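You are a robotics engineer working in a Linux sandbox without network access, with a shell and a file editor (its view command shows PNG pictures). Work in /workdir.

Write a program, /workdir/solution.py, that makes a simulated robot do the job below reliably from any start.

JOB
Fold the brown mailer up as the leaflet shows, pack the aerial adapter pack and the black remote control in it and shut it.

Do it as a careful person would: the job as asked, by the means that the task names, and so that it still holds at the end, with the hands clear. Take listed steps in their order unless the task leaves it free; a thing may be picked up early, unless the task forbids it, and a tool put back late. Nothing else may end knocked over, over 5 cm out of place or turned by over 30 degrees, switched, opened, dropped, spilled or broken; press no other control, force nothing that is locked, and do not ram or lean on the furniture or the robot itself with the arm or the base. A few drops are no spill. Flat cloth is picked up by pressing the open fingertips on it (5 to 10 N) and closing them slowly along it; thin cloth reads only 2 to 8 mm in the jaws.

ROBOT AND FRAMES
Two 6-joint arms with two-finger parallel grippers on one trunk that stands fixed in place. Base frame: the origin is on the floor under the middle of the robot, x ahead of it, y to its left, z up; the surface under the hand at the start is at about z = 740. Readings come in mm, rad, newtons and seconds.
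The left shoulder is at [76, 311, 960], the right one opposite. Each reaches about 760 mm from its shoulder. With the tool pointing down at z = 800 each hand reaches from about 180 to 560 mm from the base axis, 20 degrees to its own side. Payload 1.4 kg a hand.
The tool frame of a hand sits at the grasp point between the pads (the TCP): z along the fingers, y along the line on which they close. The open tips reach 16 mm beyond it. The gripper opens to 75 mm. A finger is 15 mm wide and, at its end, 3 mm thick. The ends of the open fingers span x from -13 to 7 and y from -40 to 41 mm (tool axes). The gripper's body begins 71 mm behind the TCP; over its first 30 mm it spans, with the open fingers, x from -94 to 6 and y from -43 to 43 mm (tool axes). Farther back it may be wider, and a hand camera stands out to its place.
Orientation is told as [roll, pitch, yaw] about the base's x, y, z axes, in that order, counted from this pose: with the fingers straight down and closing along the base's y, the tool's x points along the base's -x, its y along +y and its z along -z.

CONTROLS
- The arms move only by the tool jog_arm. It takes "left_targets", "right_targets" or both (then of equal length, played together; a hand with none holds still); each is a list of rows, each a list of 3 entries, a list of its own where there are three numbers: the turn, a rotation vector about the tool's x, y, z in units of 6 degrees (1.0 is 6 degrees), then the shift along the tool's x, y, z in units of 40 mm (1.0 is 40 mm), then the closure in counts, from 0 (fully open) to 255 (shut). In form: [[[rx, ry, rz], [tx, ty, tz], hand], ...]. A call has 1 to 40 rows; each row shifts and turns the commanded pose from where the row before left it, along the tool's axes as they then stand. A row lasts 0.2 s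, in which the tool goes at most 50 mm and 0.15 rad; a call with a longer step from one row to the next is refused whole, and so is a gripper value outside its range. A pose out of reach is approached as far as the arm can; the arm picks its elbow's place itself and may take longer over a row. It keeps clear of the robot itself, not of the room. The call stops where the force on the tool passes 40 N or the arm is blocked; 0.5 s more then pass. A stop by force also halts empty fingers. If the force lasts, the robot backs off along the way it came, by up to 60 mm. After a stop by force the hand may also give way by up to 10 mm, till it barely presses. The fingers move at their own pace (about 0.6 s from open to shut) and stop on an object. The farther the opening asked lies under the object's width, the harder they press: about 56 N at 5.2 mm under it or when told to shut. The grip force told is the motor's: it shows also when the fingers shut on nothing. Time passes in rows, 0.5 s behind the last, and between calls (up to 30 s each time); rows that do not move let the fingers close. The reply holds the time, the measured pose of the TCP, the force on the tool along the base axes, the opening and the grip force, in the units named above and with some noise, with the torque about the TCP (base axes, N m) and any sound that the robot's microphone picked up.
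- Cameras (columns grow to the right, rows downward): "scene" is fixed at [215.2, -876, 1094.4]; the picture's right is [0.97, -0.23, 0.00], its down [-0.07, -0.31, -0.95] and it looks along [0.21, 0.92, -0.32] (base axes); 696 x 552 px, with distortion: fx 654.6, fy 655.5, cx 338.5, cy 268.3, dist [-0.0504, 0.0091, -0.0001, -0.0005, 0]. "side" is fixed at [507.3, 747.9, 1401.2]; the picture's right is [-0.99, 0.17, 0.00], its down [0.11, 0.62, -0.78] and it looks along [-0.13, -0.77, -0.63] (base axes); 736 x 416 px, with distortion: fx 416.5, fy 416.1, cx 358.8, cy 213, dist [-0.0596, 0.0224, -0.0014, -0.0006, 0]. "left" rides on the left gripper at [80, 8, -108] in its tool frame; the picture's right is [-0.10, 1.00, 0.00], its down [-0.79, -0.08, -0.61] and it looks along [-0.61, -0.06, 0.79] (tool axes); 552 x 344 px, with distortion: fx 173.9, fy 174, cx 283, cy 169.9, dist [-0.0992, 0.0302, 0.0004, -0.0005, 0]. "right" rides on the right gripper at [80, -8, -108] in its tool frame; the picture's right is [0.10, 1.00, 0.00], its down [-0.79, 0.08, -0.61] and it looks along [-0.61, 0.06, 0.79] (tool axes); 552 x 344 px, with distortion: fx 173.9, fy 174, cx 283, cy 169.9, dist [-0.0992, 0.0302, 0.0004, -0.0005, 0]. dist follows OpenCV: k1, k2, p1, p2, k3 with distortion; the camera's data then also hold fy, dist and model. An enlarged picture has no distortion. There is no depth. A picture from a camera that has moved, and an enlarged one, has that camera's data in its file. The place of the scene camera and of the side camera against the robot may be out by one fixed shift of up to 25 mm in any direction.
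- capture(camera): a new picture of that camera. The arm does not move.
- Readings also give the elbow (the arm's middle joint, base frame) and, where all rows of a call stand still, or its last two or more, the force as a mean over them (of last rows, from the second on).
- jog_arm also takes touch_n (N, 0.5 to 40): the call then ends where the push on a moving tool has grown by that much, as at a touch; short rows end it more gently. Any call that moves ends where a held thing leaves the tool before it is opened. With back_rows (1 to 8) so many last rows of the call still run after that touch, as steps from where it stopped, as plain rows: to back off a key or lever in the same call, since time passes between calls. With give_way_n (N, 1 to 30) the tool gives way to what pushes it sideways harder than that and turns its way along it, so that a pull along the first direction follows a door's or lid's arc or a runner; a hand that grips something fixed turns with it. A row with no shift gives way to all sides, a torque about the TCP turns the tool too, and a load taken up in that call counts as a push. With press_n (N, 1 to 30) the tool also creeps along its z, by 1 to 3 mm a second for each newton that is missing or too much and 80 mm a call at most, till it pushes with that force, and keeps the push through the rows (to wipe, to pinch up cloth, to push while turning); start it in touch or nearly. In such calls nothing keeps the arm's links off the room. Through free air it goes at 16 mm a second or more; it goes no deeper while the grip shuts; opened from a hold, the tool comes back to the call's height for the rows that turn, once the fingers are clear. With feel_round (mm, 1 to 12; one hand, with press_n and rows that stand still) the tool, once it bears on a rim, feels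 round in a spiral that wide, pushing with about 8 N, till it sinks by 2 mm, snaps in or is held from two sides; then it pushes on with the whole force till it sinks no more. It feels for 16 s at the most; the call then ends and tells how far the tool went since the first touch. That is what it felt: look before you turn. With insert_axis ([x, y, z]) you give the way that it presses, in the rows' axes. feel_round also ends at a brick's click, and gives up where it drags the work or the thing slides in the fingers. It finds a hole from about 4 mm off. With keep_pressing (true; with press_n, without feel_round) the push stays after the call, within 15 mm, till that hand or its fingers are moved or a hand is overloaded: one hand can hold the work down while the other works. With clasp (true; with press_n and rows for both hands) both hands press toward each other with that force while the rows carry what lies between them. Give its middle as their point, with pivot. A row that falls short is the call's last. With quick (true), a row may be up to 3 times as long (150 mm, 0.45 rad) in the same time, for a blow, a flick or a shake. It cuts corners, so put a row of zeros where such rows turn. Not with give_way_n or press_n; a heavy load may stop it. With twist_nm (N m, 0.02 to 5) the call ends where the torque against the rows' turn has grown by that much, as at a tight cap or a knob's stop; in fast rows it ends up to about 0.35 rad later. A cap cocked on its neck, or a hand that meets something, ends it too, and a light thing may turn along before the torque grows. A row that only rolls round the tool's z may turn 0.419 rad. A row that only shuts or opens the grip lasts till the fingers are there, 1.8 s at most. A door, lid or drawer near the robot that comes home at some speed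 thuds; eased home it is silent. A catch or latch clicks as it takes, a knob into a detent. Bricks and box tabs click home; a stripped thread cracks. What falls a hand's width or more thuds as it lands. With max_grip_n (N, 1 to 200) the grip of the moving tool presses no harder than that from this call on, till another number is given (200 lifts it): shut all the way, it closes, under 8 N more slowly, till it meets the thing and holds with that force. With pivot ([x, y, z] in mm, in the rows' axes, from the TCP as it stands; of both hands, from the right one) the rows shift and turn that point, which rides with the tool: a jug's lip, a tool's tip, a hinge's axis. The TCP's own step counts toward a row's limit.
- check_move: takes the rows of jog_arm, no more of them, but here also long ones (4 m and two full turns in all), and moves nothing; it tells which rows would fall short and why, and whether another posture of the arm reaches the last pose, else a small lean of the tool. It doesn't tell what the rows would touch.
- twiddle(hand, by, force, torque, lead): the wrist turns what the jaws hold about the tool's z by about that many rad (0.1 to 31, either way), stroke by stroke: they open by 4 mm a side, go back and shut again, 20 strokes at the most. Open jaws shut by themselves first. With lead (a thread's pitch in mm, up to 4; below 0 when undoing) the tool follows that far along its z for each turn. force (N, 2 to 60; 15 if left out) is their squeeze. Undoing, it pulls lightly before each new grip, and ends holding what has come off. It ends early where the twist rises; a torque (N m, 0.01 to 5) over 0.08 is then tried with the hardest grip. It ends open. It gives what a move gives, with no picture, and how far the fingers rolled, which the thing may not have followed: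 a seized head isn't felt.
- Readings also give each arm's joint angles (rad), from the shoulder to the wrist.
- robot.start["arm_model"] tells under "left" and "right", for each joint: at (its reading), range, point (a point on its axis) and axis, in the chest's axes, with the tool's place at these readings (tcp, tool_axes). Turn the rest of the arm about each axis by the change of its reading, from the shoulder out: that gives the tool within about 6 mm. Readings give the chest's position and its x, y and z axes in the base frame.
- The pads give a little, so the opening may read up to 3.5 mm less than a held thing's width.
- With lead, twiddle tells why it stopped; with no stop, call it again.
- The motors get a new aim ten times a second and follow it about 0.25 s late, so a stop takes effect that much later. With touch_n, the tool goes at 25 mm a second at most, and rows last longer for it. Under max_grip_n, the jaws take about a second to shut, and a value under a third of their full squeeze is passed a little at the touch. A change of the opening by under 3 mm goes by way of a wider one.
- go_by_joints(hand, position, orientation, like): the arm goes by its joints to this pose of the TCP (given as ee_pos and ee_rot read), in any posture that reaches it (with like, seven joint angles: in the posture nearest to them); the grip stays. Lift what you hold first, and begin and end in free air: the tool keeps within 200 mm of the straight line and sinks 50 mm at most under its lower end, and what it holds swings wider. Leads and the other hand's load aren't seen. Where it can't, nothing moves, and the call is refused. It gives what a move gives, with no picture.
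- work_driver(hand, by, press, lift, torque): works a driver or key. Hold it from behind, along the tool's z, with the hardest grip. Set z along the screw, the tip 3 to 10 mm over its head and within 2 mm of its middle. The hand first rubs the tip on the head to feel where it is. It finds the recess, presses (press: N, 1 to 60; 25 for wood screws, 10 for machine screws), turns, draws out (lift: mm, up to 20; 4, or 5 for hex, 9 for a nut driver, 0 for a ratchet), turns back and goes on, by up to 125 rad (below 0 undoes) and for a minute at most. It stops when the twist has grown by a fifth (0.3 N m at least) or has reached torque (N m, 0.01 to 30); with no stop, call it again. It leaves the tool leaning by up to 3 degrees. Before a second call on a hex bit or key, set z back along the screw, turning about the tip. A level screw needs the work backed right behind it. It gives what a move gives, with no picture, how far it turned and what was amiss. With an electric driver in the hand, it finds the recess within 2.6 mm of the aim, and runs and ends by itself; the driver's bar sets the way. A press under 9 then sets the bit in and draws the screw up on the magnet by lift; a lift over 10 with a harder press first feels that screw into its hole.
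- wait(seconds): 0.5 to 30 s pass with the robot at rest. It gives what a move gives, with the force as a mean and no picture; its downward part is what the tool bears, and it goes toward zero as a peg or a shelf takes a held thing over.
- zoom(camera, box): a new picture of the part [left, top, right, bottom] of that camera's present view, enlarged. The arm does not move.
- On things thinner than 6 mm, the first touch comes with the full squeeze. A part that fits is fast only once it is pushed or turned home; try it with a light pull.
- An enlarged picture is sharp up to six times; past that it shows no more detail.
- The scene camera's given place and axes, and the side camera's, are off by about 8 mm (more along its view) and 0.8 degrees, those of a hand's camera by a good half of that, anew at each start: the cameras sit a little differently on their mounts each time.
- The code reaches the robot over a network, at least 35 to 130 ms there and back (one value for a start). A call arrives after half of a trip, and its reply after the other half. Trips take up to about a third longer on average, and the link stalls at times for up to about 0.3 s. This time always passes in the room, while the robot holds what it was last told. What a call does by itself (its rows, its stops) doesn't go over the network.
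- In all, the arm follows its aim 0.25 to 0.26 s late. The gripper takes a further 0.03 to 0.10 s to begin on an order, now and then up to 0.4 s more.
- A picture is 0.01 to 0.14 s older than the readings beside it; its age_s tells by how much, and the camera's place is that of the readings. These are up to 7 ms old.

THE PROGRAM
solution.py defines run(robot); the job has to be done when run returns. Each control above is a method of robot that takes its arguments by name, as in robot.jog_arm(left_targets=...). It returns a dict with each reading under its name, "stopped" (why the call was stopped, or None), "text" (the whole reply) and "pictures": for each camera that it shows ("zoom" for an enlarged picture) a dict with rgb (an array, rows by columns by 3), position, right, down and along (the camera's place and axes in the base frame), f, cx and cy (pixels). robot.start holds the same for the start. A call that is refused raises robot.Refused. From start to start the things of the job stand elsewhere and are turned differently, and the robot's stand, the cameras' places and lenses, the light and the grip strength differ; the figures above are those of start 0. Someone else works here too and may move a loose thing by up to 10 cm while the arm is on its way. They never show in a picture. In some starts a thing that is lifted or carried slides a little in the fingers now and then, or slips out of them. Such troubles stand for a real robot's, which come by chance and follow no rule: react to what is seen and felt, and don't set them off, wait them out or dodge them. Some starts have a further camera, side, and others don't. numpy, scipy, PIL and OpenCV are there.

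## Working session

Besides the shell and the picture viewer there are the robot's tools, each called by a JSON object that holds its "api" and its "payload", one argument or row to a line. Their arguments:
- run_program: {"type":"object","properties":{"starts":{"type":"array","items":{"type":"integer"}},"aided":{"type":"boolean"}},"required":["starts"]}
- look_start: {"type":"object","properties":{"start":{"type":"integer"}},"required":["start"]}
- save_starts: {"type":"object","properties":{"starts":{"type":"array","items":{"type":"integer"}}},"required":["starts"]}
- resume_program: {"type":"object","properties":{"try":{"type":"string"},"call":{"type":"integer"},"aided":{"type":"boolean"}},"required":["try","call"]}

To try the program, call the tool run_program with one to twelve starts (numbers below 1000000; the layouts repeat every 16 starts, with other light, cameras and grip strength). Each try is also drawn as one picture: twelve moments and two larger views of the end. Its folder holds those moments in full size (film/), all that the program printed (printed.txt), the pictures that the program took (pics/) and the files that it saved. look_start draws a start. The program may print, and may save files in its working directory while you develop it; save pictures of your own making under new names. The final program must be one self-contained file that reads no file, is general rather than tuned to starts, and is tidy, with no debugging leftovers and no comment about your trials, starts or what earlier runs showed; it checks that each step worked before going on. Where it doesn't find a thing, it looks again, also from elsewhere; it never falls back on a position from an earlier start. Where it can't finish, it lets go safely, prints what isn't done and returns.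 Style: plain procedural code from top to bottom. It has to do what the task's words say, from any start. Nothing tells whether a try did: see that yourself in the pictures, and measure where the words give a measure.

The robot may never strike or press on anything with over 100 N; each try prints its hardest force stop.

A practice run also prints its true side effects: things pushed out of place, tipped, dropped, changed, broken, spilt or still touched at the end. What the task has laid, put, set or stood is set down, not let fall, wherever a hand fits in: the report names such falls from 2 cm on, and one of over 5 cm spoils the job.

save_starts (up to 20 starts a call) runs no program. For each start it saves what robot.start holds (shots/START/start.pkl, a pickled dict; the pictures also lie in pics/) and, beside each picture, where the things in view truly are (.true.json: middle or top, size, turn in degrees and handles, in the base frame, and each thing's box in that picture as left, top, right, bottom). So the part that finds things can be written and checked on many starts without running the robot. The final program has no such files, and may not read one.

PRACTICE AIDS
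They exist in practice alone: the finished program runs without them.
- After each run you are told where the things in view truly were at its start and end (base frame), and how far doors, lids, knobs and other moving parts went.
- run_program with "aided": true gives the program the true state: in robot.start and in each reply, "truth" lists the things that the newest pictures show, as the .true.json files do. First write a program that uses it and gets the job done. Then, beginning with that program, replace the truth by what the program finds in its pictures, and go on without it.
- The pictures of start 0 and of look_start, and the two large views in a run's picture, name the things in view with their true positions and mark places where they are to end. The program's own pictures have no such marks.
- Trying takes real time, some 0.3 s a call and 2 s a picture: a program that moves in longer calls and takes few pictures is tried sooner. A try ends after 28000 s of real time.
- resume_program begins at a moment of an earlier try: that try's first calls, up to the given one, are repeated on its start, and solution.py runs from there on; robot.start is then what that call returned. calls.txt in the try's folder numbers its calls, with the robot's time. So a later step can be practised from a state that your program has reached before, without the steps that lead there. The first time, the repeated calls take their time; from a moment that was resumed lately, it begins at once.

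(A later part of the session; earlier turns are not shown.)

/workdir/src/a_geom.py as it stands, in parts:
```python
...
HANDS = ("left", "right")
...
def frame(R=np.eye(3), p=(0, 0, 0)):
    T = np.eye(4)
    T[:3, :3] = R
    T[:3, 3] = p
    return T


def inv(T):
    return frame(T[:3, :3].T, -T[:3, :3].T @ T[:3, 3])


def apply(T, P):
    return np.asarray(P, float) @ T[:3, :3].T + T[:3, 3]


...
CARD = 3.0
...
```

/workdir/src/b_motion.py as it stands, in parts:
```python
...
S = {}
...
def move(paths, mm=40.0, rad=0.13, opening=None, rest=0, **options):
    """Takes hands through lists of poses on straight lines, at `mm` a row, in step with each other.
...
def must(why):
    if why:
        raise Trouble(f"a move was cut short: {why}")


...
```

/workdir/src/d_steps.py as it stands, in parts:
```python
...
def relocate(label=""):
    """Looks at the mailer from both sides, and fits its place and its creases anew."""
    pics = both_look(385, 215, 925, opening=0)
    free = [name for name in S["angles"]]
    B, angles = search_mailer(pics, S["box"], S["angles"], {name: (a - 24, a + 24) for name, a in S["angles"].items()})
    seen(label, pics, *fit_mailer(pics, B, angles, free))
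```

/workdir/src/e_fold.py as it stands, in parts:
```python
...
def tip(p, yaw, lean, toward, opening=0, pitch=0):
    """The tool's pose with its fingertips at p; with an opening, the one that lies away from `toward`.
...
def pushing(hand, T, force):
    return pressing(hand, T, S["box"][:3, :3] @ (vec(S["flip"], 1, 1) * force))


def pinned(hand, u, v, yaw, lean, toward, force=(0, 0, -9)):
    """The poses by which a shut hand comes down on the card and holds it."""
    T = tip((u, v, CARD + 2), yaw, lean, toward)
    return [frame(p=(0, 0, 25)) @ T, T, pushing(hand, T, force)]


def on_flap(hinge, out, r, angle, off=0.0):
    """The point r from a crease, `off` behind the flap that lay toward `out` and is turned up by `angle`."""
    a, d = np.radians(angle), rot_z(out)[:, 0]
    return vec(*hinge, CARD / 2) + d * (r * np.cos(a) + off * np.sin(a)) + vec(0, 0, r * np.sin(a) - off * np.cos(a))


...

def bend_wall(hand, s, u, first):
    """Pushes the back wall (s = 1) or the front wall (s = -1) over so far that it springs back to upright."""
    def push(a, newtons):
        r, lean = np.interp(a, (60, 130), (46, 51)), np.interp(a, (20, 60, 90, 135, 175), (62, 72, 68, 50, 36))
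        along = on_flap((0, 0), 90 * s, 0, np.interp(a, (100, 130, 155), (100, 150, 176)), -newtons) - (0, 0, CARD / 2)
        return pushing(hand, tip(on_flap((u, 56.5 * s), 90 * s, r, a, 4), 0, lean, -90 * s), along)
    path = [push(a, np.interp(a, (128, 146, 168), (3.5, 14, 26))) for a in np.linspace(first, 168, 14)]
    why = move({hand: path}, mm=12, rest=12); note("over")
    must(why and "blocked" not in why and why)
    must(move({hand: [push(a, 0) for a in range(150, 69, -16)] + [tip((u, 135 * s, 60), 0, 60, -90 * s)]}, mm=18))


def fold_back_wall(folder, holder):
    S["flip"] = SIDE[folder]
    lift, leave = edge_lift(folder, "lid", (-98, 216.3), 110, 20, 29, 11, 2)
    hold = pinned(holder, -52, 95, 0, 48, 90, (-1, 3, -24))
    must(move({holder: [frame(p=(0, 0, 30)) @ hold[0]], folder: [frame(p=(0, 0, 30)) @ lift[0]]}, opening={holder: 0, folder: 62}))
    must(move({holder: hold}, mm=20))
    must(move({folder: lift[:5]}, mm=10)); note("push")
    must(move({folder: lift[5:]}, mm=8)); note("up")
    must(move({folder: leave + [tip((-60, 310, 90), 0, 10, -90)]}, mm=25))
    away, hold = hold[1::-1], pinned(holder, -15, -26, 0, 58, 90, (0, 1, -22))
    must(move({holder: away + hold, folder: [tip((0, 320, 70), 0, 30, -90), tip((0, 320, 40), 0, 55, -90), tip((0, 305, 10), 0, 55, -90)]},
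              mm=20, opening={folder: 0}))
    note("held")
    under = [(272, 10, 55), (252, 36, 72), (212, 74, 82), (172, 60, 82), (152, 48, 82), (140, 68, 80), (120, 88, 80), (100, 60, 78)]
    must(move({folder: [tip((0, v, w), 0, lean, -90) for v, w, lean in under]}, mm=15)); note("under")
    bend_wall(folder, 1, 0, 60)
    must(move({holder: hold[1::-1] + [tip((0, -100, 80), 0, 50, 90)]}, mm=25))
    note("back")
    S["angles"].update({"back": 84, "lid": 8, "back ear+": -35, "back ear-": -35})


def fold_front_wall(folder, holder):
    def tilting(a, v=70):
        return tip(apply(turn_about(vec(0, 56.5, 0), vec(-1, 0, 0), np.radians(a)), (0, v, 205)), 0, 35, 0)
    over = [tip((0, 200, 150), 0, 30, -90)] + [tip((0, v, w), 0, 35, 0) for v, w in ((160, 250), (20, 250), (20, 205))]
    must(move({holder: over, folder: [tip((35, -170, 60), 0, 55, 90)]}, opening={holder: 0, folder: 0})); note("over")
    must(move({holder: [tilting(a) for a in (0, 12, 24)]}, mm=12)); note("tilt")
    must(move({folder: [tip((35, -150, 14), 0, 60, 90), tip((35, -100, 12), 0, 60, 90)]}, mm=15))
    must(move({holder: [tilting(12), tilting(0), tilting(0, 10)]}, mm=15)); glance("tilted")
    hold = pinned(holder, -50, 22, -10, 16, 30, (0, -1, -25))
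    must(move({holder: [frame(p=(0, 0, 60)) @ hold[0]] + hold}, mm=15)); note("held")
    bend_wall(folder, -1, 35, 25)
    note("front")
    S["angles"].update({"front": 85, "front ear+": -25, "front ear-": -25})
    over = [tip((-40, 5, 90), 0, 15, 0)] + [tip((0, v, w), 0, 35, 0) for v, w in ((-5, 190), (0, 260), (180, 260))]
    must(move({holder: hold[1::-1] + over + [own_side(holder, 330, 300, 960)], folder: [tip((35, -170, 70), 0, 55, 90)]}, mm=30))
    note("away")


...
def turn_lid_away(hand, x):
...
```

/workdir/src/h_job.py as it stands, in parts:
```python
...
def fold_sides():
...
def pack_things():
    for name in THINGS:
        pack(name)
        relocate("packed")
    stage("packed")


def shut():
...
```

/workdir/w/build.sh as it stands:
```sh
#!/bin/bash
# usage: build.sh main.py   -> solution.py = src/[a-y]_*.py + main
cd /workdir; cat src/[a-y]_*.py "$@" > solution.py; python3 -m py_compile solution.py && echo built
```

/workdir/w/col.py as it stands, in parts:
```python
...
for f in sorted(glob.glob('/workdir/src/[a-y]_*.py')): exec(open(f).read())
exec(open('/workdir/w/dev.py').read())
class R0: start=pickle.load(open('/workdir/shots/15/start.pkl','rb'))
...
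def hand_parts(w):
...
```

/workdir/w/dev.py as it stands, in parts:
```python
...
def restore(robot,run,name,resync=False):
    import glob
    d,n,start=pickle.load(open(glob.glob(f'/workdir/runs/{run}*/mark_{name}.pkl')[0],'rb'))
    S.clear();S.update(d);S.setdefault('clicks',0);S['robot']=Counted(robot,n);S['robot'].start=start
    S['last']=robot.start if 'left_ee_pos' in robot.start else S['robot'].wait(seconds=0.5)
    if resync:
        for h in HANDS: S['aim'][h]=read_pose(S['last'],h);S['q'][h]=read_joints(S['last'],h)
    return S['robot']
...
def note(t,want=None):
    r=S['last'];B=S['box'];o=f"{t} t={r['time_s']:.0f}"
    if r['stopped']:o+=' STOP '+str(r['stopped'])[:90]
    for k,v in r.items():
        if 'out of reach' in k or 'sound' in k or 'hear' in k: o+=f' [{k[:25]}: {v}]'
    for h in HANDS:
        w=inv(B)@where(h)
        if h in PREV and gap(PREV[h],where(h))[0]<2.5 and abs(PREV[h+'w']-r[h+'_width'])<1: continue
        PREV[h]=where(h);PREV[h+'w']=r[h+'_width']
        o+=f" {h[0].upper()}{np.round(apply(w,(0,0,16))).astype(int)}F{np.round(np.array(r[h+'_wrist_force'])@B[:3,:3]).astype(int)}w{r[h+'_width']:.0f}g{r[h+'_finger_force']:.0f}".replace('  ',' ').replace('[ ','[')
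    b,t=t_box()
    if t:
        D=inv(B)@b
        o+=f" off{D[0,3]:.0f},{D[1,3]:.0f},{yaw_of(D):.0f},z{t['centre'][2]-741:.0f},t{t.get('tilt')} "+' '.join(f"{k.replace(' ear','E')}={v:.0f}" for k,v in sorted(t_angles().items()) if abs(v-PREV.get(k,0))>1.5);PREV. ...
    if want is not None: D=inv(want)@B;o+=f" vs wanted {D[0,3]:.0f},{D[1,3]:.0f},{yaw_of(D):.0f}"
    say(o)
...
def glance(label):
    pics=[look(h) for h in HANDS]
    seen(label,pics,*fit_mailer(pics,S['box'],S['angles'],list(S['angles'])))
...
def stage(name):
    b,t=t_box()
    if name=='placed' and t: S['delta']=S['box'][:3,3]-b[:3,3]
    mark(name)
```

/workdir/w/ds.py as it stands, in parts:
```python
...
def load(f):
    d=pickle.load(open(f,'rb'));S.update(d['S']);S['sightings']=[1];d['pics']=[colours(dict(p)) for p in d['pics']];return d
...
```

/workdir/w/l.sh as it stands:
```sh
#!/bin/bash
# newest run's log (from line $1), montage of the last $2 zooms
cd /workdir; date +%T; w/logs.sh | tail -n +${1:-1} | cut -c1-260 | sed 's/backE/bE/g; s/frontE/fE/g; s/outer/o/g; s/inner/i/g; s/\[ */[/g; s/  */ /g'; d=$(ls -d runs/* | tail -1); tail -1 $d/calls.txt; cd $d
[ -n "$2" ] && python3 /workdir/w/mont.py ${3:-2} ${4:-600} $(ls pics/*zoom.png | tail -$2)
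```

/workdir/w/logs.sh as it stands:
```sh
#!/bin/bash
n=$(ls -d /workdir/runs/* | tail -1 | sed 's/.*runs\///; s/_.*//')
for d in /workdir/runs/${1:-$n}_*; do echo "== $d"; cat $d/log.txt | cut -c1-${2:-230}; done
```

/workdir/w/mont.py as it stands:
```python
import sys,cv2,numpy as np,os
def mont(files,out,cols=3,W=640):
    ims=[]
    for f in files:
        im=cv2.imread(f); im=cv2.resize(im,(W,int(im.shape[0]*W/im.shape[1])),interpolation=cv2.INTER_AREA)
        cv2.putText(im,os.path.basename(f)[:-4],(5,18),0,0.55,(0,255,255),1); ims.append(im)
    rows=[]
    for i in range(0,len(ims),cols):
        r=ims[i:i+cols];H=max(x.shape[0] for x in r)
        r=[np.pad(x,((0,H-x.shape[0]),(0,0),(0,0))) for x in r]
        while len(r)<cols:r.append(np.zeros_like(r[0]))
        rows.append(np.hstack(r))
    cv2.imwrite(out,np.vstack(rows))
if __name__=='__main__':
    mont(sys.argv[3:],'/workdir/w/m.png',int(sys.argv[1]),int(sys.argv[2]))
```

{"api": "run_program", "payload": {
  "starts": [16,20,25,26],
  "aided": true
}}

```text
start 16: the program ran to its end; ended at 159 s after 69 calls; force stops 0; side effects: kit box is still touched; kit box front is still touched; picture: runs/076_start16/film.png
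truly, at the start (base frame, mm): brown mailer middle [388.0, 44.0, 741.0], turned 121.0 degrees; aerial adapter pack middle [436.0, -421.0, 750.0], turned 39.0 degrees; brown mailer inside top [385.0, 42.0, 743.0], turned 121.0 degrees; black remote control middle [423.0, 341.0, 749.0], turned -9.0 degrees; brown mailer right outer wall middle [324.0, 151.0, 741.0], turned to -0.0 degrees (shut 90.0, open 0.0); brown mailer right back ear middle [255.0, 98.0, 741.0], turned to 0.0 degrees (shut 90.0, open 0.0); brown mailer right wall top middle [306.0, 181.0, 741.0], turned to 0.0 degrees (shut 90.0, open 0.0); brown mailer right inner wall middle [289.0, 211.0, 741.0], turned to 0.0 degrees (shut 90.0, open 0.0); brown mailer right front ear middle [404.0, 187.0, 741.0], turned to -0.0 degrees (shut 90.0, open 0.0); brown mailer back wall middle [313.0, -1.0, 741.0], turned to -0.0 degrees (shut 90.0, open 0.0); brown mailer front wall middle [464.0, 89.0, 741.0], turned to 0.0 degrees (shut 90.0, open 0.0); brown mailer right lid wing middle [184.0, 45.0, 741.0], turned to 0.0 degrees (shut 90.0, open 0.0); brown mailer lid middle [238.0, -45.0, 741.0], turned to -0.0 degrees (shut 90.0, open 0.0); brown mailer left back ear middle [373.0, -99.0, 741.0], turned to 0.0 degrees (shut 90.0, open 0.0); brown mailer left outer wall middle [452.0, -63.0, 741.0], turned to -0.0 degrees (shut 90.0, open 0.0); brown mailer left front ear middle [522.0, -10.0, 741.0], turned to -0.0 degrees (shut 90.0, open 0.0)
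truly, at the end (base frame, mm): brown mailer middle [375.0, 49.0, 741.0], turned 167.0 degrees; aerial adapter pack middle [403.0, -423.0, 750.0], turned 1.0 degrees; brown mailer inside top [374.0, 45.0, 743.0], turned 167.0 degrees; black remote control middle [402.0, 424.0, 749.0], turned -89.0 degrees; brown mailer front wall middle [391.0, 117.0, 770.0], turned to 65.2 degrees (shut 90.0, open 0.0); brown mailer back wall middle [361.0, -9.0, 773.0], turned to 83.3 degrees (shut 90.0, open 0.0); brown mailer right outer wall middle [253.0, 78.0, 741.0], turned to 0.0 degrees (shut 90.0, open 0.0); brown mailer right back ear middle [249.0, 4.0, 770.0], turned to -31.3 degrees (shut 90.0, open 0.0); brown mailer left front ear middle [502.0, 90.0, 769.0], turned to 0.1 degrees (shut 90.0, open 0.0); brown mailer right front ear middle [279.0, 143.0, 769.0], turned to 0.1 degrees (shut 90.0, open 0.0); brown mailer right wall top middle [219.0, 86.0, 742.0], turned to -0.0 degrees (shut 90.0, open 0.0); brown mailer lid middle [358.0, -21.0, 858.0], turned to -1.7 degrees (shut 90.0, open 0.0); brown mailer right lid wing middle [256.0, 4.0, 859.0], turned to 1.1 degrees (shut 90.0, open 0.0); brown mailer left outer wall middle [496.0, 20.0, 742.0], turned to 0.1 degrees (shut 90.0, open 0.0); brown mailer right inner wall middle [186.0, 94.0, 742.0], turned to -0.0 degrees (shut 90.0, open 0.0); brown mailer left wall top middle [530.0, 12.0, 742.0], turned to -0.0 degrees (shut 90.0, open 0.0)
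truly, parts that move: brown mailer right outer wall turns from 90 (shut) to 0 (open) degrees: -0 at the start, -0 to 0.5 on the way, 0 at the end; brown mailer right back ear turns from 90 (shut) to 0 (open) degrees: 0 at the start, -75 to 0.3 on the way, -31.3 at the end; brown mailer right wall top turns from 90 (shut) to 0 (open) degrees: 0 at the start, 0 to 0 on the way, -0 at the end; brown mailer right inner wall turns from 90 (shut) to 0 (open) degrees: 0 at the start, 0 to 0 on the way, -0 at the end; brown mailer right front ear turns from 90 (shut) to 0 (open) degrees: -0 at the start, -0 to 0.1 on the way, 0.1 at the end; brown mailer back wall turns from 90 (shut) to 0 (open) degrees: -0 at the start, -0 to 160.2 on the way, 83.3 at the end; brown mailer front wall turns from 90 (shut) to 0 (open) degrees: 0 at the start, 0 to 67 on the way, 65.2 at the end; brown mailer right lid wing turns from 90 (shut) to 0 (open) degrees: 0 at the start, 0 to 4 on the way, 1.1 at the end

start 20: the program ran to its end; ended at 159 s after 69 calls; force stops 0; side effects: kit box is still touched; kit box front is still touched; picture: runs/076_start20/film.png
truly, at the start (base frame, mm): brown mailer middle [427.0, 4.0, 741.0], turned -137.0 degrees; aerial adapter pack middle [338.0, -267.0, 750.0], turned -152.0 degrees; brown mailer inside top [430.0, 1.0, 743.0], turned -137.0 degrees; black remote control middle [282.0, 410.0, 749.0], turned -28.0 degrees; brown mailer right wall top middle [311.0, -106.0, 741.0], turned to 0.0 degrees (shut 90.0, open 0.0); brown mailer right inner wall middle [286.0, -129.0, 741.0], turned to 0.0 degrees (shut 90.0, open 0.0); brown mailer right outer wall middle [336.0, -82.0, 741.0], turned to -0.0 degrees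 (shut 90.0, open 0.0); brown mailer right back ear middle [403.0, -138.0, 741.0], turned to 0.0 degrees (shut 90.0, open 0.0); brown mailer right front ear middle [284.0, -12.0, 741.0], turned to -0.0 degrees (shut 90.0, open 0.0); brown mailer right lid wing middle [471.0, -196.0, 741.0], turned to 0.0 degrees (shut 90.0, open 0.0); brown mailer back wall middle [488.0, -60.0, 741.0], turned to -0.0 degrees (shut 90.0, open 0.0); brown mailer front wall middle [367.0, 68.0, 741.0], turned to 0.0 degrees (shut 90.0, open 0.0); brown mailer lid middle [547.0, -123.0, 741.0], turned to -0.0 degrees (shut 90.0, open 0.0); brown mailer left outer wall middle [518.0, 89.0, 741.0], turned to -0.0 degrees (shut 90.0, open 0.0); brown mailer left back ear middle [570.0, 19.0, 741.0], turned to 0.0 degrees (shut 90.0, open 0.0); brown mailer left front ear middle [452.0, 146.0, 741.0], turned to -0.0 degrees (shut 90.0, open 0.0)
truly, at the end (base frame, mm): brown mailer middle [383.0, 53.0, 741.0], turned 172.0 degrees; aerial adapter pack middle [400.0, -422.0, 750.0], turned -180.0 degrees; brown mailer inside top [382.0, 49.0, 743.0], turned 172.0 degrees; black remote control middle [405.0, 427.0, 749.0], turned -91.0 degrees; brown mailer front wall middle [393.0, 120.0, 771.0], turned to 68.5 degrees (shut 90.0, open 0.0); brown mailer right outer wall middle [259.0, 71.0, 742.0], turned to 0.1 degrees (shut 90.0, open 0.0); brown mailer back wall middle [374.0, -7.0, 773.0], turned to 81.8 degrees (shut 90.0, open 0.0); brown mailer right back ear middle [261.0, -2.0, 770.0], turned to -25.7 degrees (shut 90.0, open 0.0); brown mailer left front ear middle [507.0, 103.0, 770.0], turned to 0.0 degrees (shut 90.0, open 0.0); brown mailer right front ear middle [279.0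, 136.0, 770.0], turned to 0.2 degrees (shut 90.0, open 0.0); brown mailer right wall top middle [225.0, 76.0, 742.0], turned to -0.0 degrees (shut 90.0, open 0.0); brown mailer right lid wing middle [268.0, -6.0, 858.0], turned to 0.9 degrees (shut 90.0, open 0.0); brown mailer lid middle [372.0, -21.0, 858.0], turned to -1.7 degrees (shut 90.0, open 0.0); brown mailer left outer wall middle [507.0, 35.0, 742.0], turned to 0.1 degrees (shut 90.0, open 0.0); brown mailer right inner wall middle [191.0, 81.0, 742.0], turned to -0.0 degrees (shut 90.0, open 0.0); brown mailer left wall top middle [541.0, 30.0, 742.0], turned to -0.0 degrees (shut 90.0, open 0.0)
truly, parts that move: brown mailer right wall top turns from 90 (shut) to 0 (open) degrees: 0 at the start, 0 to 0 on the way, -0 at the end; brown mailer right inner wall turns from 90 (shut) to 0 (open) degrees: 0 at the start, 0 to 0 on the way, -0 at the end; brown mailer right outer wall turns from 90 (shut) to 0 (open) degrees: -0 at the start, -0 to 0.5 on the way, 0.1 at the end; brown mailer right back ear turns from 90 (shut) to 0 (open) degrees: 0 at the start, -68.9 to 0.3 on the way, -25.7 at the end; brown mailer right front ear turns from 90 (shut) to 0 (open) degrees: -0 at the start, -0 to 0.2 on the way, 0.2 at the end; brown mailer right lid wing turns from 90 (shut) to 0 (open) degrees: 0 at the start, 0 to 7.3 on the way, 0.9 at the end; brown mailer back wall turns from 90 (shut) to 0 (open) degrees: -0 at the start, -0.1 to 158.5 on the way, 81.8 at the end; brown mailer front wall turns from 90 (shut) to 0 (open) degrees: 0 at the start, 0 to 70.3 on the way, 68.5 at the end

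start 25: the program ran to its end; ended at 219 s after 99 calls; force stops 0; side effects: none; picture: runs/076_start25/film.png
truly, at the start (base frame, mm): brown mailer middle [336.0, -96.0, 741.0], turned -43.0 degrees; aerial adapter pack middle [240.0, -448.0, 750.0], turned -156.0 degrees; brown mailer inside top [339.0, -93.0, 743.0], turned -43.0 degrees; black remote control middle [331.0, 259.0, 749.0], turned 31.0 degrees; brown mailer left back ear middle [312.0, 46.0, 741.0], turned to 0.0 degrees (shut 90.0, open 0.0); brown mailer right front ear middle [360.0, -238.0, 741.0], turned to -0.0 degrees (shut 90.0, open 0.0); brown mailer left outer wall middle [245.0, -10.0, 741.0], turned to -0.0 degrees (shut 90.0, open 0.0); brown mailer left wall top middle [220.0, 14.0, 741.0], turned to 0.0 degrees (shut 90.0, open 0.0); brown mailer left inner wall middle [195.0, 37.0, 741.0], turned to 0.0 degrees (shut 90.0, open 0.0); brown mailer front wall middle [276.0, -160.0, 741.0], turned to 0.0 degrees (shut 90.0, open 0.0); brown mailer left lid wing middle [380.0, 103.0, 741.0], turned to 0.0 degrees (shut 90.0, open 0.0); brown mailer right outer wall middle [427.0, -182.0, 741.0], turned to -0.0 degrees (shut 90.0, open 0.0); brown mailer back wall middle [397.0, -32.0, 741.0], turned to -0.0 degrees (shut 90.0, open 0.0); brown mailer left front ear middle [193.0, -80.0, 741.0], turned to -0.0 degrees (shut 90.0, open 0.0); brown mailer right wall top middle [452.0, -206.0, 741.0], turned to 0.0 degrees (shut 90.0, open 0.0); brown mailer right inner wall middle [477.0, -230.0, 741.0], turned to 0.0 degrees (shut 90.0, open 0.0)
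truly, at the end (base frame, mm): brown mailer middle [365.0, 8.0, 743.0], turned -17.0 degrees; aerial adapter pack middle [400.0, -423.0, 750.0], turned 180.0 degrees; brown mailer inside top [366.0, 12.0, 744.0], turned -17.0 degrees; black remote control middle [406.0, 429.0, 749.0], turned 90.0 degrees; brown mailer tuck flap middle [399.0, 123.0, 934.0], turned to 0.5 degrees (shut 90.0, open 0.0); brown mailer lid middle [391.0, 97.0, 856.0], turned to -2.9 degrees (shut 90.0, open 0.0); brown mailer left lid wing middle [290.0, 127.0, 856.0], turned to 1.0 degrees (shut 90.0, open 0.0); brown mailer right lid wing middle [492.0, 67.0, 856.0], turned to 0.1 degrees (shut 90.0, open 0.0); brown mailer right front ear middle [452.0, -102.0, 761.0], turned to 0.0 degrees (shut 90.0, open 0.0); brown mailer back wall middle [383.0, 71.0, 774.0], turned to 72.8 degrees (shut 90.0, open 0.0); brown mailer left back ear middle [279.0, 114.0, 769.0], turned to -27.4 degrees (shut 90.0, open 0.0); brown mailer front wall middle [341.0, -69.0, 761.0], turned to 38.9 degrees (shut 90.0, open 0.0); brown mailer right back ear middle [494.0, 50.0, 769.0], turned to -30.0 degrees (shut 90.0, open 0.0); brown mailer right outer wall middle [484.0, -28.0, 743.0], turned to 0.0 degrees (shut 90.0, open 0.0); brown mailer left front ear middle [231.0, -35.0, 760.0], turned to 0.2 degrees (shut 90.0, open 0.0); brown mailer right wall top middle [518.0, -38.0, 743.0], turned to -0.0 degrees (shut 90.0, open 0.0)
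truly, parts that move: brown mailer left back ear turns from 90 (shut) to 0 (open) degrees: 0 at the start, -74.9 to 0.2 on the way, -27.4 at the end; brown mailer right front ear turns from 90 (shut) to 0 (open) degrees: -0 at the start, -0 to -0 on the way, 0 at the end; brown mailer left outer wall turns from 90 (shut) to 0 (open) degrees: -0 at the start, -0 to 0.7 on the way, 0.1 at the end; brown mailer left wall top turns from 90 (shut) to 0 (open) degrees: 0 at the start, 0 to 0 on the way, 0 at the end; brown mailer left inner wall turns from 90 (shut) to 0 (open) degrees: 0 at the start, 0 to 0 on the way, 0 at the end; brown mailer front wall turns from 90 (shut) to 0 (open) degrees: 0 at the start, 0 to 72.3 on the way, 38.9 at the end; brown mailer left lid wing turns from 90 (shut) to 0 (open) degrees: 0 at the start, 0 to 4.8 on the way, 1 at the end; brown mailer right outer wall turns from 90 (shut) to 0 (open) degrees: -0 at the start, -0 to 0.1 on the way, 0 at the end

start 26: the program ran to its end; ended at 216 s after 97 calls; force stops 0; side effects: none; picture: runs/076_start26/film.png
truly, at the start (base frame, mm): brown mailer middle [457.0, -85.0, 741.0], turned -66.0 degrees; aerial adapter pack middle [386.0, -381.0, 750.0], turned -29.0 degrees; brown mailer inside top [461.0, -83.0, 743.0], turned -66.0 degrees; black remote control middle [559.0, 201.0, 749.0], turned -6.0 degrees; brown mailer right front ear middle [426.0, -225.0, 741.0], turned to -0.0 degrees (shut 90.0, open 0.0); brown mailer front wall middle [377.0, -121.0, 741.0], turned to 0.0 degrees (shut 90.0, open 0.0); brown mailer right outer wall middle [509.0, -199.0, 741.0], turned to -0.0 degrees (shut 90.0, open 0.0); brown mailer right wall top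 middle [523.0, -231.0, 741.0], turned to 0.0 degrees (shut 90.0, open 0.0); brown mailer left front ear middle [331.0, -16.0, 741.0], turned to -0.0 degrees (shut 90.0, open 0.0); brown mailer right inner wall middle [537.0, -262.0, 741.0], turned to 0.0 degrees (shut 90.0, open 0.0); brown mailer left outer wall middle [406.0, 29.0, 741.0], turned to -0.0 degrees (shut 90.0, open 0.0); brown mailer right back ear middle [583.0, -154.0, 741.0], turned to 0.0 degrees (shut 90.0, open 0.0); brown mailer back wall middle [537.0, -49.0, 741.0], turned to -0.0 degrees (shut 90.0, open 0.0); brown mailer left wall top middle [391.0, 61.0, 741.0], turned to 0.0 degrees (shut 90.0, open 0.0); brown mailer left inner wall middle [377.0, 92.0, 741.0], turned to 0.0 degrees (shut 90.0, open 0.0); brown mailer left back ear middle [489.0, 56.0, 741.0], turned to 0.0 degrees (shut 90.0, open 0.0)
truly, at the end (base frame, mm): brown mailer middle [394.0, -4.0, 743.0], turned -12.0 degrees; aerial adapter pack middle [402.0, -428.0, 750.0], turned 1.0 degrees; brown mailer inside top [395.0, 0.0, 744.0], turned -12.0 degrees; black remote control middle [398.0, 422.0, 749.0], turned 89.0 degrees; brown mailer tuck flap middle [418.0, 111.0, 935.0], turned to 0.5 degrees (shut 90.0, open 0.0); brown mailer left lid wing middle [310.0, 107.0, 856.0], turned to 1.0 degrees (shut 90.0, open 0.0); brown mailer lid middle [413.0, 85.0, 856.0], turned to -3.5 degrees (shut 90.0, open 0.0); brown mailer front wall middle [376.0, -83.0, 761.0], turned to 39.3 degrees (shut 90.0, open 0.0); brown mailer left back ear middle [301.0, 94.0, 769.0], turned to -28.9 degrees (shut 90.0, open 0.0); brown mailer right lid wing middle [516.0, 62.0, 857.0], turned to 0.1 degrees (shut 90.0, open 0.0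); brown mailer back wall middle [407.0, 60.0, 774.0], turned to 73.9 degrees (shut 90.0, open 0.0); brown mailer right front ear middle [489.0, -107.0, 761.0], turned to 0.2 degrees (shut 90.0, open 0.0); brown mailer left front ear middle [264.0, -57.0, 760.0], turned to 0.3 degrees (shut 90.0, open 0.0); brown mailer right back ear middle [519.0, 48.0, 769.0], turned to -31.7 degrees (shut 90.0, open 0.0); brown mailer left outer wall middle [272.0, 23.0, 742.0], turned to 0.1 degrees (shut 90.0, open 0.0); brown mailer right outer wall middle [516.0, -31.0, 743.0], turned to 0.0 degrees (shut 90.0, open 0.0)
truly, parts that move: brown mailer right front ear turns from 90 (shut) to 0 (open) degrees: -0 at the start, -0 to 0.3 on the way, 0.2 at the end; brown mailer front wall turns from 90 (shut) to 0 (open) degrees: 0 at the start, 0 to 73.5 on the way, 39.3 at the end; brown mailer right outer wall turns from 90 (shut) to 0 (open) degrees: -0 at the start, -0 to 0.3 on the way, 0 at the end; brown mailer right wall top turns from 90 (shut) to 0 (open) degrees: 0 at the start, 0 to 0 on the way, -0 at the end; brown mailer left front ear turns from 90 (shut) to 0 (open) degrees: -0 at the start, -0 to 0.3 on the way, 0.3 at the end; brown mailer right inner wall turns from 90 (shut) to 0 (open) degrees: 0 at the start, 0 to 0 on the way, -0 at the end; brown mailer left outer wall turns from 90 (shut) to 0 (open) degrees: -0 at the start, -0 to 0.4 on the way, 0.1 at the end; brown mailer right back ear turns from 90 (shut) to 0 (open) degrees: 0 at the start, -76.6 to 0.2 on the way, -31.7 at the end
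```

```bash
cd /workdir && w/l.sh | grep -v '^THING\|^taken\|^parked\|^surv\|^MARK end\|^dragged' | cut -c1-200 | head -75
```

```text
03:36:16
== /workdir/runs/076_start16
foot 616.0
blank t=69 L[103 -16 146]F[1 0 -1]w75g0 R[-138 124 144]F[0 1 0]w75g0 off1,-0,1,z0,t0 vs wanted -14,40,-60
blank t=83 L[26 -60 145]F[0 0 0]w75g0 R[7 218 142]F[0 0 1]w75g0 off1,-1,1,z1,t0 vs wanted 4,5,-4
MARK placed call 46
push t=94 L[62 89 -3]F[-1 0 25]w0g38 R[83 185 4]F[3 8 3]w63g6 off1,-1,1,z1,t0 
up t=97 R[84 169 45]F[7 14 4]w63g7 off1,-1,1,z1,t0 lid=34 wing+=4
held t=106 L[18 -30 -3]F[-1 1 23]w0g38 R[-1 307 11]F[1 0 0]w0g42 off1,-1,1,z0,t0 lid=10
under t=111 R[-4 106 69]F[-1 5 2]w0g42 off1,-1,1,z0,t0 back=44 lid=36 wing+=1
over t=119 R[5 22 4]F[-2 2 27]w0g42 off1,-1,1,z0,t0 back=160 bE+=-75 bE-=-75 lid=-22
back t=126 L[3 -99 79]F[0 0 0]w0g39 R[3 135 58]F[1 0 0]w0g42 off1,-1,1,z0,t0 back=91 bE+=-39 bE-=-39 lid=-0
SEEN back drift0,0,1 at 370,78,177 err1.1,-0.3,-0.4 sh0.91 bE+=0(-40)
MARK back call 59
over t=135 L[-35 -170 60]F[0 0 0]w0g39 R[0 21 204]F[0 -1 1]w0g42 off1,-1,-0,z0,t0 
tilt t=138 R[-1 149 182]F[1 -1 0]w0g42 off-1,8,-0,z17,t9 back=73 bE+=-34 bE-=-33 lid=-3
SEEN tilted drift-1,10,-0 at 370,68,177 err-14.0,-11.8,-3.3 sh0.44 back=74(-12) lid=-3(+37) bE+=nan(+nan) bE-=nan(+nan)
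held t=149 L[-33 -112 8]F[1 0 -2]w0g39 R[51 22 0]F[0 -1 28]w0g42 off1,-1,-0,z0,t0 back=84 bE+=-31 front=12
over t=157 L[-24 -42 -6]F[-1 -9 27]w0g38 R[49 30 0]F[0 -1 27]w0g42 off-6,19,-10,z0,t0 front=67
EXC Trouble('a move was cut short: row 4 (row 4: the arm would meet the other arm; short by 18.0 mm and 0.07 rad)') ['fold_front_wall:bend_wall(folder, -1, 35, 25)', 'bend_wall:must(move({hand: [push(
fail t=158 [left hand out of reach, a: row 4 (row 4: the arm would meet the other arm; short by 18.0 mm and 0.07 rad)] L[-25 -42 -2]F[-1 -5 11]w0g39 off-6,19,-10,z0,t0 front=65
== /workdir/runs/076_start20
foot 608.0
blank t=67 L[-39 -151 146]F[1 -3 0]w75g0 R[154 49 145]F[1 -1 0]w75g0 off-2,-1,-1,z0,t0 vs wanted -60,81,44
blank t=83 L[28 -65 144]F[-1 1 0]w75g0 R[29 216 145]F[2 0 0]w75g0 off-1,-2,-0,z1,t0 vs wanted -13,7,0
MARK placed call 46
push t=94 L[64 89 -2]F[-2 0 25]w0g37 R[84 183 3]F[6 10 2]w63g5 off-1,-2,-0,z1,t0 
up t=97 R[84 168 43]F[6 12 5]w63g6 off-1,-2,-0,z1,t0 lid=33 wing+=7
held t=106 L[18 -29 -2]F[-2 0 22]w0g36 R[-1 307 11]F[0 1 0]w0g36 off-1,-2,-0,z0,t0 lid=9
under t=111 R[-4 106 69]F[0 4 2]w0g36 off-1,-2,-0,z0,t0 back=46 lid=23 wing+=1
over t=119 R[11 29 3]F[-2 5 28]w0g36 off-1,-2,-0,z0,t0 back=158 bE+=-68 bE-=-68 lid=-19
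back t=126 L[3 -99 81]F[0 0 -1]w0g37 R[2 134 59]F[0 -1 0]w0g36 off-1,-3,-0,z0,t0 back=88 bE+=-34 bE-=-34 lid=-0
SEEN back drift-0,-1,-0 at 379,77,-180 err1.3,0.6,0.4 sh0.96 bE+=0(-35)
MARK back call 59
over t=135 L[-36 -170 63]F[0 -1 1]w0g36 R[1 19 207]F[0 -1 0]w0g36 off-1,-2,0,z0,t0 
tilt t=139 R[1 150 182]F[-1 -1 1]w0g36 off-0,7,0,z15,t9 back=72 bE+=-28 bE-=-29
SEEN tilted drift1,10,1 at 378,67,-179 err-16.0,-11.1,-3.2 sh0.37 back=72(-7) lid=-2(+32) bE+=nan(+nan) bE-=nan(+nan)
held t=150 L[-38 -113 9]F[1 0 -1]w0g36 R[54 20 1]F[2 0 28]w0g36 off-1,-2,0,z0,t0 back=83 bE+=-26 front=12
over t=157 L[-23 -43 -6]F[-2 -9 29]w0g36 R[53 26 1]F[0 0 29]w0g36 off-5,14,-9,z0,t0 front=70
EXC Trouble('a move was cut short: row 5 (row 5: the arm would meet the other arm; short by 17.0 mm and 0.052 rad)') ['fold_front_wall:bend_wall(folder, -1, 35, 25)', 'bend_wall:must(move({hand: [push
fail t=159 [left hand out of reach, a: row 5 (row 5: the arm would meet the other arm; short by 17.0 mm and 0.052 rad)] L[-27 -42 0]F[-2 -5 8]w0g37 off-5,14,-9,z0,t0 front=68
== /workdir/runs/076_start25
foot 624.0
blank t=85 L[-157 187 144]F[-1 0 0]w75g0 R[33 -18 146]F[-1 -2 0]w75g0 off-5,4,0,z0,t0 vs wanted -45,-20,-43
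blank t=99 L[-43 230 144]F[-1 0 0]w75g0 R[-22 -52 144]F[0 0 0]w75g0 off-1,7,-1,z1,t0 vs wanted -5,-7,-4
MARK placed call 54
push t=109 L[-84 185 4]F[-6 10 4]w63g5 R[-56 87 -2]F[0 -6 27]w0g36 off-1,7,-1,z1,t0 
up t=111 L[-85 170 45]F[-6 12 4]w63g6 off-1,7,-1,z1,t0 lid=34 wing-=5
held t=120 L[1 307 11]F[-1 -1 0]w0g37 R[-17 -29 -1]F[-1 -3 26]w0g36 off-1,7,-1,z0,t0 lid=9
under t=125 L[2 109 67]F[-1 4 2]w0g37 off-1,7,-1,z0,t0 back=46 lid=22 wing-=1
over t=133 L[-8 21 5]F[2 2 26]w0g37 off-1,7,-1,z0,t0 back=160 bE+=-75 bE-=-75 lid=-20
back t=140 L[-4 136 59]F[-1 -1 -1]w0g36 R[-1 -99 79]F[1 0 -1]w0g36 off-1,7,-1,z0,t0 back=91 bE+=-39 bE-=-39 lid=-1
SEEN back drift0,0,-1 at 377,-90,-5 err-1.4,0.4,0.5 sh0.94 bE-=0(-39)
MARK back call 67
over t=149 L[-2 21 207]F[0 1 1]w0g37 R[35 -169 61]F[0 0 1]w0g37 off-1,7,-0,z0,t0 
tilt t=152 L[-2 153 182]F[1 -2 1]w0g37 off-1,15,-0,z18,t9 back=73 bE+=-34 bE-=-34 lid=-3
SEEN tilted drift-1,10,-1 at 377,-80,-6 err18.1,-11.9,4.9 sh0.38 back=74(-11) lid=-3(+39) bE+=nan(+nan) bE-=nan(+nan)
held t=163 L[-55 22 1]F[-1 -1 28]w0g37 R[37 -112 7]F[1 -1 -2]w0g37 off-2,7,-0,z0,t0 back=85 bE+=-32 bE-=-30 front=12
over t=170 L[-54 27 1]F[1 -1 27]w0g36 R[29 -43 -4]F[-1 -11 30]w0g36 off2,20,8,z0,t0 front=72
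front t=174 R[33 -134 59]F[1 -1 -2]w0g36 off3,24,10,z0,t0 back=83 front=39
away t=181 L[-88 374 205]F[0 0 0]w0g37 R[33 -169 70]F[0 0 -1]w0g37 off3,24,10,z0,t0 
SEEN front drift4,18,10 at 383,-63,4 err-1.0,1.0,0.1 sh0.92 bE-=nan(+nan)
MARK front call 80
above t=187 L[-29 368 203]F[1 0 0]w0g36 R[0 -58 88]F[-3 -2 0]w55g0 off-0,7,0,z0,t0 
pinch t=190 R[1 -57 34]F[1 1 0]w0g40 off-0,7,0,z0,t0 
carried t=193 R[1 -56 34]F[0 -1 0]w0g40 off-1,-12,59,z0,t0 
up t=196 R[0 -58 83]F[-1 -1 0]w45g0 off-1,-12,59,z0,t0 
rolled t=202 R[78 -167 104]F[0 1 0]w45g0 off-1,-12,59,z0,t0 
above t=203 R[-2 -60 87]F[0 -2 0]w55g0 off-1,-12,59,z0,t0 back=80
pinch t=206 R[-1 -58 34]F[1 0 0]w0g40 off-5,-10,57,z1,t1 back=75 bE-=-29
carried t=209 R[-1 -58 37]F[2 -2 1]w0g40 off-0,-32,75,z7,t3 back=72 bE+=-30
up t=211 R[2 -58 83]F[1 -1 0]w45g0 off-10,-29,73,z2,t1 
turned t=215 R[217 -56 123]F[0 0 -1]w45g0 off-10,-29,73,z2,t1 
SEEN turned drift-3,-28,73 at 366,1,-17 err7.6,-0.1,0.4 sh0.56 back=73(+37) lid=-3(+8) bE+=-30(-18) bE-=-27(+10)
MARK turned call 98
```

```bash
cd /workdir && cat > w/t22.py <<'E'
exec(open('/workdir/w/col.py').read())
from scipy.spatial import cKDTree
HP=hand_parts(0);NM=np.concatenate([[k]*len(p) for k,p in HP.items()]);PT=np.vstack(list(HP.values()))
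def closest(A,B):
    d,k=cKDTree(apply(A,PT)).query(apply(B,PT));j=d.argmin();return round(d[j]),NM[k[j]],PT[k[j]].round(),NM[j],PT[j].round()
if __name__=='__main__':
  for r,f,h in (('076_start16','left','right'),('076_start25','right','left')):
    d,n,st=pickle.load(open(f'runs/{r}/mark_end.pkl' if '16' in r else f'runs/{r}/mark_back.pkl','rb'));S.update(d)
    hold = pinned(h, -50, 22, -10, 16, 30, (0, -1, -25));s=-1;u=35
    def push(a, newtons):
        r, lean = np.interp(a, (60, 130), (46, 51)), np.interp(a, (20, 60, 90, 135, 175), (62, 72, 68, 50, 36))
        along = on_flap((0, 0), 90 * s, 0, np.interp(a, (100, 130, 155), (100, 150, 176)), -newtons) - (0, 0, CARD / 2)
        return pushing(f, tip(on_flap((u, 56.5 * s), 90 * s, r, a, 4), 0, lean, -90 * s), along)
    for a,n in ((128,3.5),(146,14),(168,26),(160,14),(150,0),(134,0)):
        print(a,n,closest(push(a,n),hold[2]),closest(push(a,n),hold[1])[0])
E
python3 w/t22.py
```

```text
128 3.5 (36, np.str_('f-'), array([ 6., -3., 16.]), np.str_('body'), array([-94.,  37., -92.])) 20
146 14 (30, np.str_('f-'), array([ 6., -5.,  1.]), np.str_('body'), array([-94.,  43., -71.])) 17
168 26 (33, np.str_('body'), array([ -0., -43., -71.]), np.str_('body'), array([-94.,  43., -92.])) 48
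160 14 (33, np.str_('f-'), array([  6., -19., -38.]), np.str_('body'), array([-94.,  43., -92.])) 17
150 0 (38, np.str_('f-'), array([ 6., -3., 16.]), np.str_('body'), array([-94.,  25., -85.])) 15
134 0 (41, np.str_('f+'), array([ 6.,  3., 16.]), np.str_('body'), array([-94.,  37., -92.])) 18
128 3.5 (47, np.str_('f+'), array([ 6.,  0., 16.]), np.str_('body'), array([-94., -37., -92.])) 21
146 14 (39, np.str_('f+'), array([6., 5., 4.]), np.str_('body'), array([-94., -43., -71.])) 18
168 26 (35, np.str_('body'), array([  6.,  43., -71.]), np.str_('body'), array([-94., -43., -92.])) 52
160 14 (41, np.str_('f+'), array([  6.,  18., -35.]), np.str_('body'), array([-94., -43., -92.])) 19
150 0 (46, np.str_('f+'), array([ 6.,  3., 16.]), np.str_('body'), array([-94., -18., -92.])) 15
134 0 (50, np.str_('f-'), array([ 6., -3., 16.]), np.str_('body'), array([-94., -31., -92.])) 18
```

```bash
cd /workdir && python3 - <<'E'
p='/workdir/src/e_fold.py';s=open(p).read()
a=s.index('def bend_wall');b=s.index('def fold_back_wall')
s=s[:a]+'''def bend_wall(hand, s, u, first):
    """Pushes the back wall (s = 1) or the front wall (s = -1) over so far that it springs back to upright."""
    def push(a, newtons):
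        r, lean = np.interp(a, (90, 130), (50, 51)), np.interp(a, (20, 60, 90, 135, 175), (62, 72, 68, 50, 36))
        along = on_flap((0, 0), 90 * s, 0, np.interp(a, (20, 100, 130, 155), (20, 100, 150, 176)), -newtons) - (0, 0, CARD / 2)
        return pushing(hand, tip(on_flap((u, 56.5 * s), 90 * s, r, a, 4), 0, lean, -90 * s), along)
    for a0, a1 in ((first, 62), (75, 90), (105, 120)):
        must(move({hand: [push(a, 4.5) for a in np.linspace(a0, a1, 3)]}, mm=12)); note(f"at {a1}")
    why = move({hand: [push(a, np.interp(a, (128, 146, 168), (4.5, 14, 26))) for a in range(128, 169, 8)]}, mm=12, rest=12); note("over")
    if "blocked" not in (why or ""):
        must(why)
    must(move({hand: [push(a, 0) for a in range(150, 69, -16)] + [tip((u, 135 * s, 60), 0, 60, -90 * s)]}, mm=18))


'''+s[b:]
s=s.replace('''; glance("tilted")''','''
    S["box"] = S["box"] @ frame(p=(0, 10, 0))''')
s=s.replace("(35, -170, 60)","(46, -170, 60)").replace("tip((35, -150, 14), 0, 60, 90), tip((35, -100, 12), 0, 60, 90)","tip((46, -150, 14), 0, 60, 90), tip((46, -97, 12), 0, 60, 90)").replace("bend_wall(folder, -1, 35, 25)","bend_wall(folder, -1, 46, 25)").replace("(35, -170, 70)","(46, -170, 70)")
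open(p,'w').write(s)
p='/workdir/w/dev.py';s=open(p).read()
s=s.replace("if name=='placed' and t: S['delta']=S['box'][:3,3]-b[:3,3]","if name=='placed' and t: S['delta']=(S['box'][:3,3]-b[:3,3])")
s=s.replace("D=inv(B)@b\n        o+=f\" off","D=inv(B)@frame(p=S.get('delta',(0,0,0)))@b\n        o+=f\" off")
open(p,'w').write(s)
E
cat > w/f2.py <<'E'
def main(robot):
    import os
    n=os.getcwd().split('start')[-1]
    robot=restore(robot,'076_start'+n,'back')
    first, second = HANDS if S["box"][1, 1] > 0 else HANDS[::-1]
    fold_front_wall(second, first)
    relocate("front"); stage("front")
    turn_lid_away(second, 392)
    relocate("turned"); stage("turned")
    fold_sides();pack_things();shut()
E
w/build.sh w/dev.py w/f2.py; grep -n "MARK back" runs/076*/log.txt; sed -n 57,61p runs/076_start16/calls.txt
```

```text
built
runs/076_start16/log.txt:20:MARK back call 59
runs/076_start20/log.txt:20:MARK back call 59
runs/076_start25/log.txt:23:MARK back call 67
runs/076_start26/log.txt:23:MARK back call 65
57 129.1 s jog_arm
58 129.2 s capture
59 129.4 s capture
60 135.0 s jog_arm
61 138.3 s jog_arm
```

{"api": "resume_program", "payload": {
  "try": "076_start16",
  "call": 59,
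  "aided": true
}}

```text
start 16: the program ran to its end; ended at 575 s after 189 calls; force stops 0; side effects: none; picture: runs/077_start16/film.png
truly, at the start (base frame, mm): brown mailer middle [388.0, 44.0, 741.0], turned 121.0 degrees; aerial adapter pack middle [436.0, -421.0, 750.0], turned 39.0 degrees; brown mailer inside top [385.0, 42.0, 743.0], turned 121.0 degrees; black remote control middle [423.0, 341.0, 749.0], turned -9.0 degrees; brown mailer right outer wall middle [324.0, 151.0, 741.0], turned to -0.0 degrees (shut 90.0, open 0.0); brown mailer right back ear middle [255.0, 98.0, 741.0], turned to 0.0 degrees (shut 90.0, open 0.0); brown mailer right wall top middle [306.0, 181.0, 741.0], turned to 0.0 degrees (shut 90.0, open 0.0); brown mailer right inner wall middle [289.0, 211.0, 741.0], turned to 0.0 degrees (shut 90.0, open 0.0); brown mailer right front ear middle [404.0, 187.0, 741.0], turned to -0.0 degrees (shut 90.0, open 0.0); brown mailer back wall middle [313.0, -1.0, 741.0], turned to -0.0 degrees (shut 90.0, open 0.0); brown mailer front wall middle [464.0, 89.0, 741.0], turned to 0.0 degrees (shut 90.0, open 0.0); brown mailer right lid wing middle [184.0, 45.0, 741.0], turned to 0.0 degrees (shut 90.0, open 0.0); brown mailer lid middle [238.0, -45.0, 741.0], turned to -0.0 degrees (shut 90.0, open 0.0); brown mailer left back ear middle [373.0, -99.0, 741.0], turned to 0.0 degrees (shut 90.0, open 0.0); brown mailer left outer wall middle [452.0, -63.0, 741.0], turned to -0.0 degrees (shut 90.0, open 0.0); brown mailer left front ear middle [522.0, -10.0, 741.0], turned to -0.0 degrees (shut 90.0, open 0.0)
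truly, at the end (base frame, mm): brown mailer middle [432.0, 46.0, 741.0], turned -85.0 degrees; aerial adapter pack middle [444.0, 18.0, 753.0], turned 6.0 degrees; brown mailer inside top [436.0, 47.0, 743.0], turned -85.0 degrees; black remote control middle [437.0, 85.0, 752.0], turned -89.0 degrees; brown mailer left wall top middle [425.0, 136.0, 804.0], turned to 90.5 degrees (shut 90.0, open 0.0); brown mailer left front ear middle [393.0, 134.0, 772.0], turned to 89.5 degrees (shut 90.0, open 0.0); brown mailer left outer wall middle [424.0, 140.0, 773.0], turned to 89.6 degrees (shut 90.0, open 0.0); brown mailer left inner wall middle [425.0, 133.0, 773.0], turned to 88.8 degrees (shut 90.0, open 0.0); brown mailer left lid wing middle [430.0, 123.0, 780.0], turned to 103.3 degrees (shut 90.0, open 0.0); brown mailer left back ear middle [457.0, 139.0, 772.0], turned to 89.5 degrees (shut 90.0, open 0.0); brown mailer right wall top middle [440.0, -43.0, 805.0], turned to 90.2 degrees (shut 90.0, open 0.0); brown mailer lid middle [436.0, 47.0, 802.0], turned to 93.9 degrees (shut 90.0, open 0.0); brown mailer right front ear middle [409.0, -46.0, 772.0], turned to 89.5 degrees (shut 90.0, open 0.0); brown mailer right outer wall middle [440.0, -47.0, 773.0], turned to 89.6 degrees (shut 90.0, open 0.0); brown mailer front wall middle [376.0, 42.0, 773.0], turned to 89.5 degrees (shut 90.0, open 0.0); brown mailer tuck flap middle [380.0, 42.0, 772.0], turned to 85.5 degrees (shut 90.0, open 0.0)
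truly, parts that move: brown mailer right outer wall turns from 90 (shut) to 0 (open) degrees: -0 at the start, -0 to 90.4 on the way, 89.6 at the end; brown mailer right back ear turns from 90 (shut) to 0 (open) degrees: 0 at the start, -75.4 to 172 on the way, 89.5 at the end; brown mailer right wall top turns from 90 (shut) to 0 (open) degrees: 0 at the start, 0 to 90.7 on the way, 90.2 at the end; brown mailer right inner wall turns from 90 (shut) to 0 (open) degrees: 0 at the start, 0 to 111.3 on the way, 89.2 at the end; brown mailer right front ear turns from 90 (shut) to 0 (open) degrees: -0 at the start, -75.3 to 172 on the way, 89.5 at the end; brown mailer back wall turns from 90 (shut) to 0 (open) degrees: -0 at the start, -0 to 160.3 on the way, 88.5 at the end; brown mailer front wall turns from 90 (shut) to 0 (open) degrees: 0 at the start, 0 to 160.3 on the way, 89.5 at the end; brown mailer right lid wing turns from 90 (shut) to 0 (open) degrees: 0 at the start, -0.3 to 172 on the way, 103.1 at the end
```

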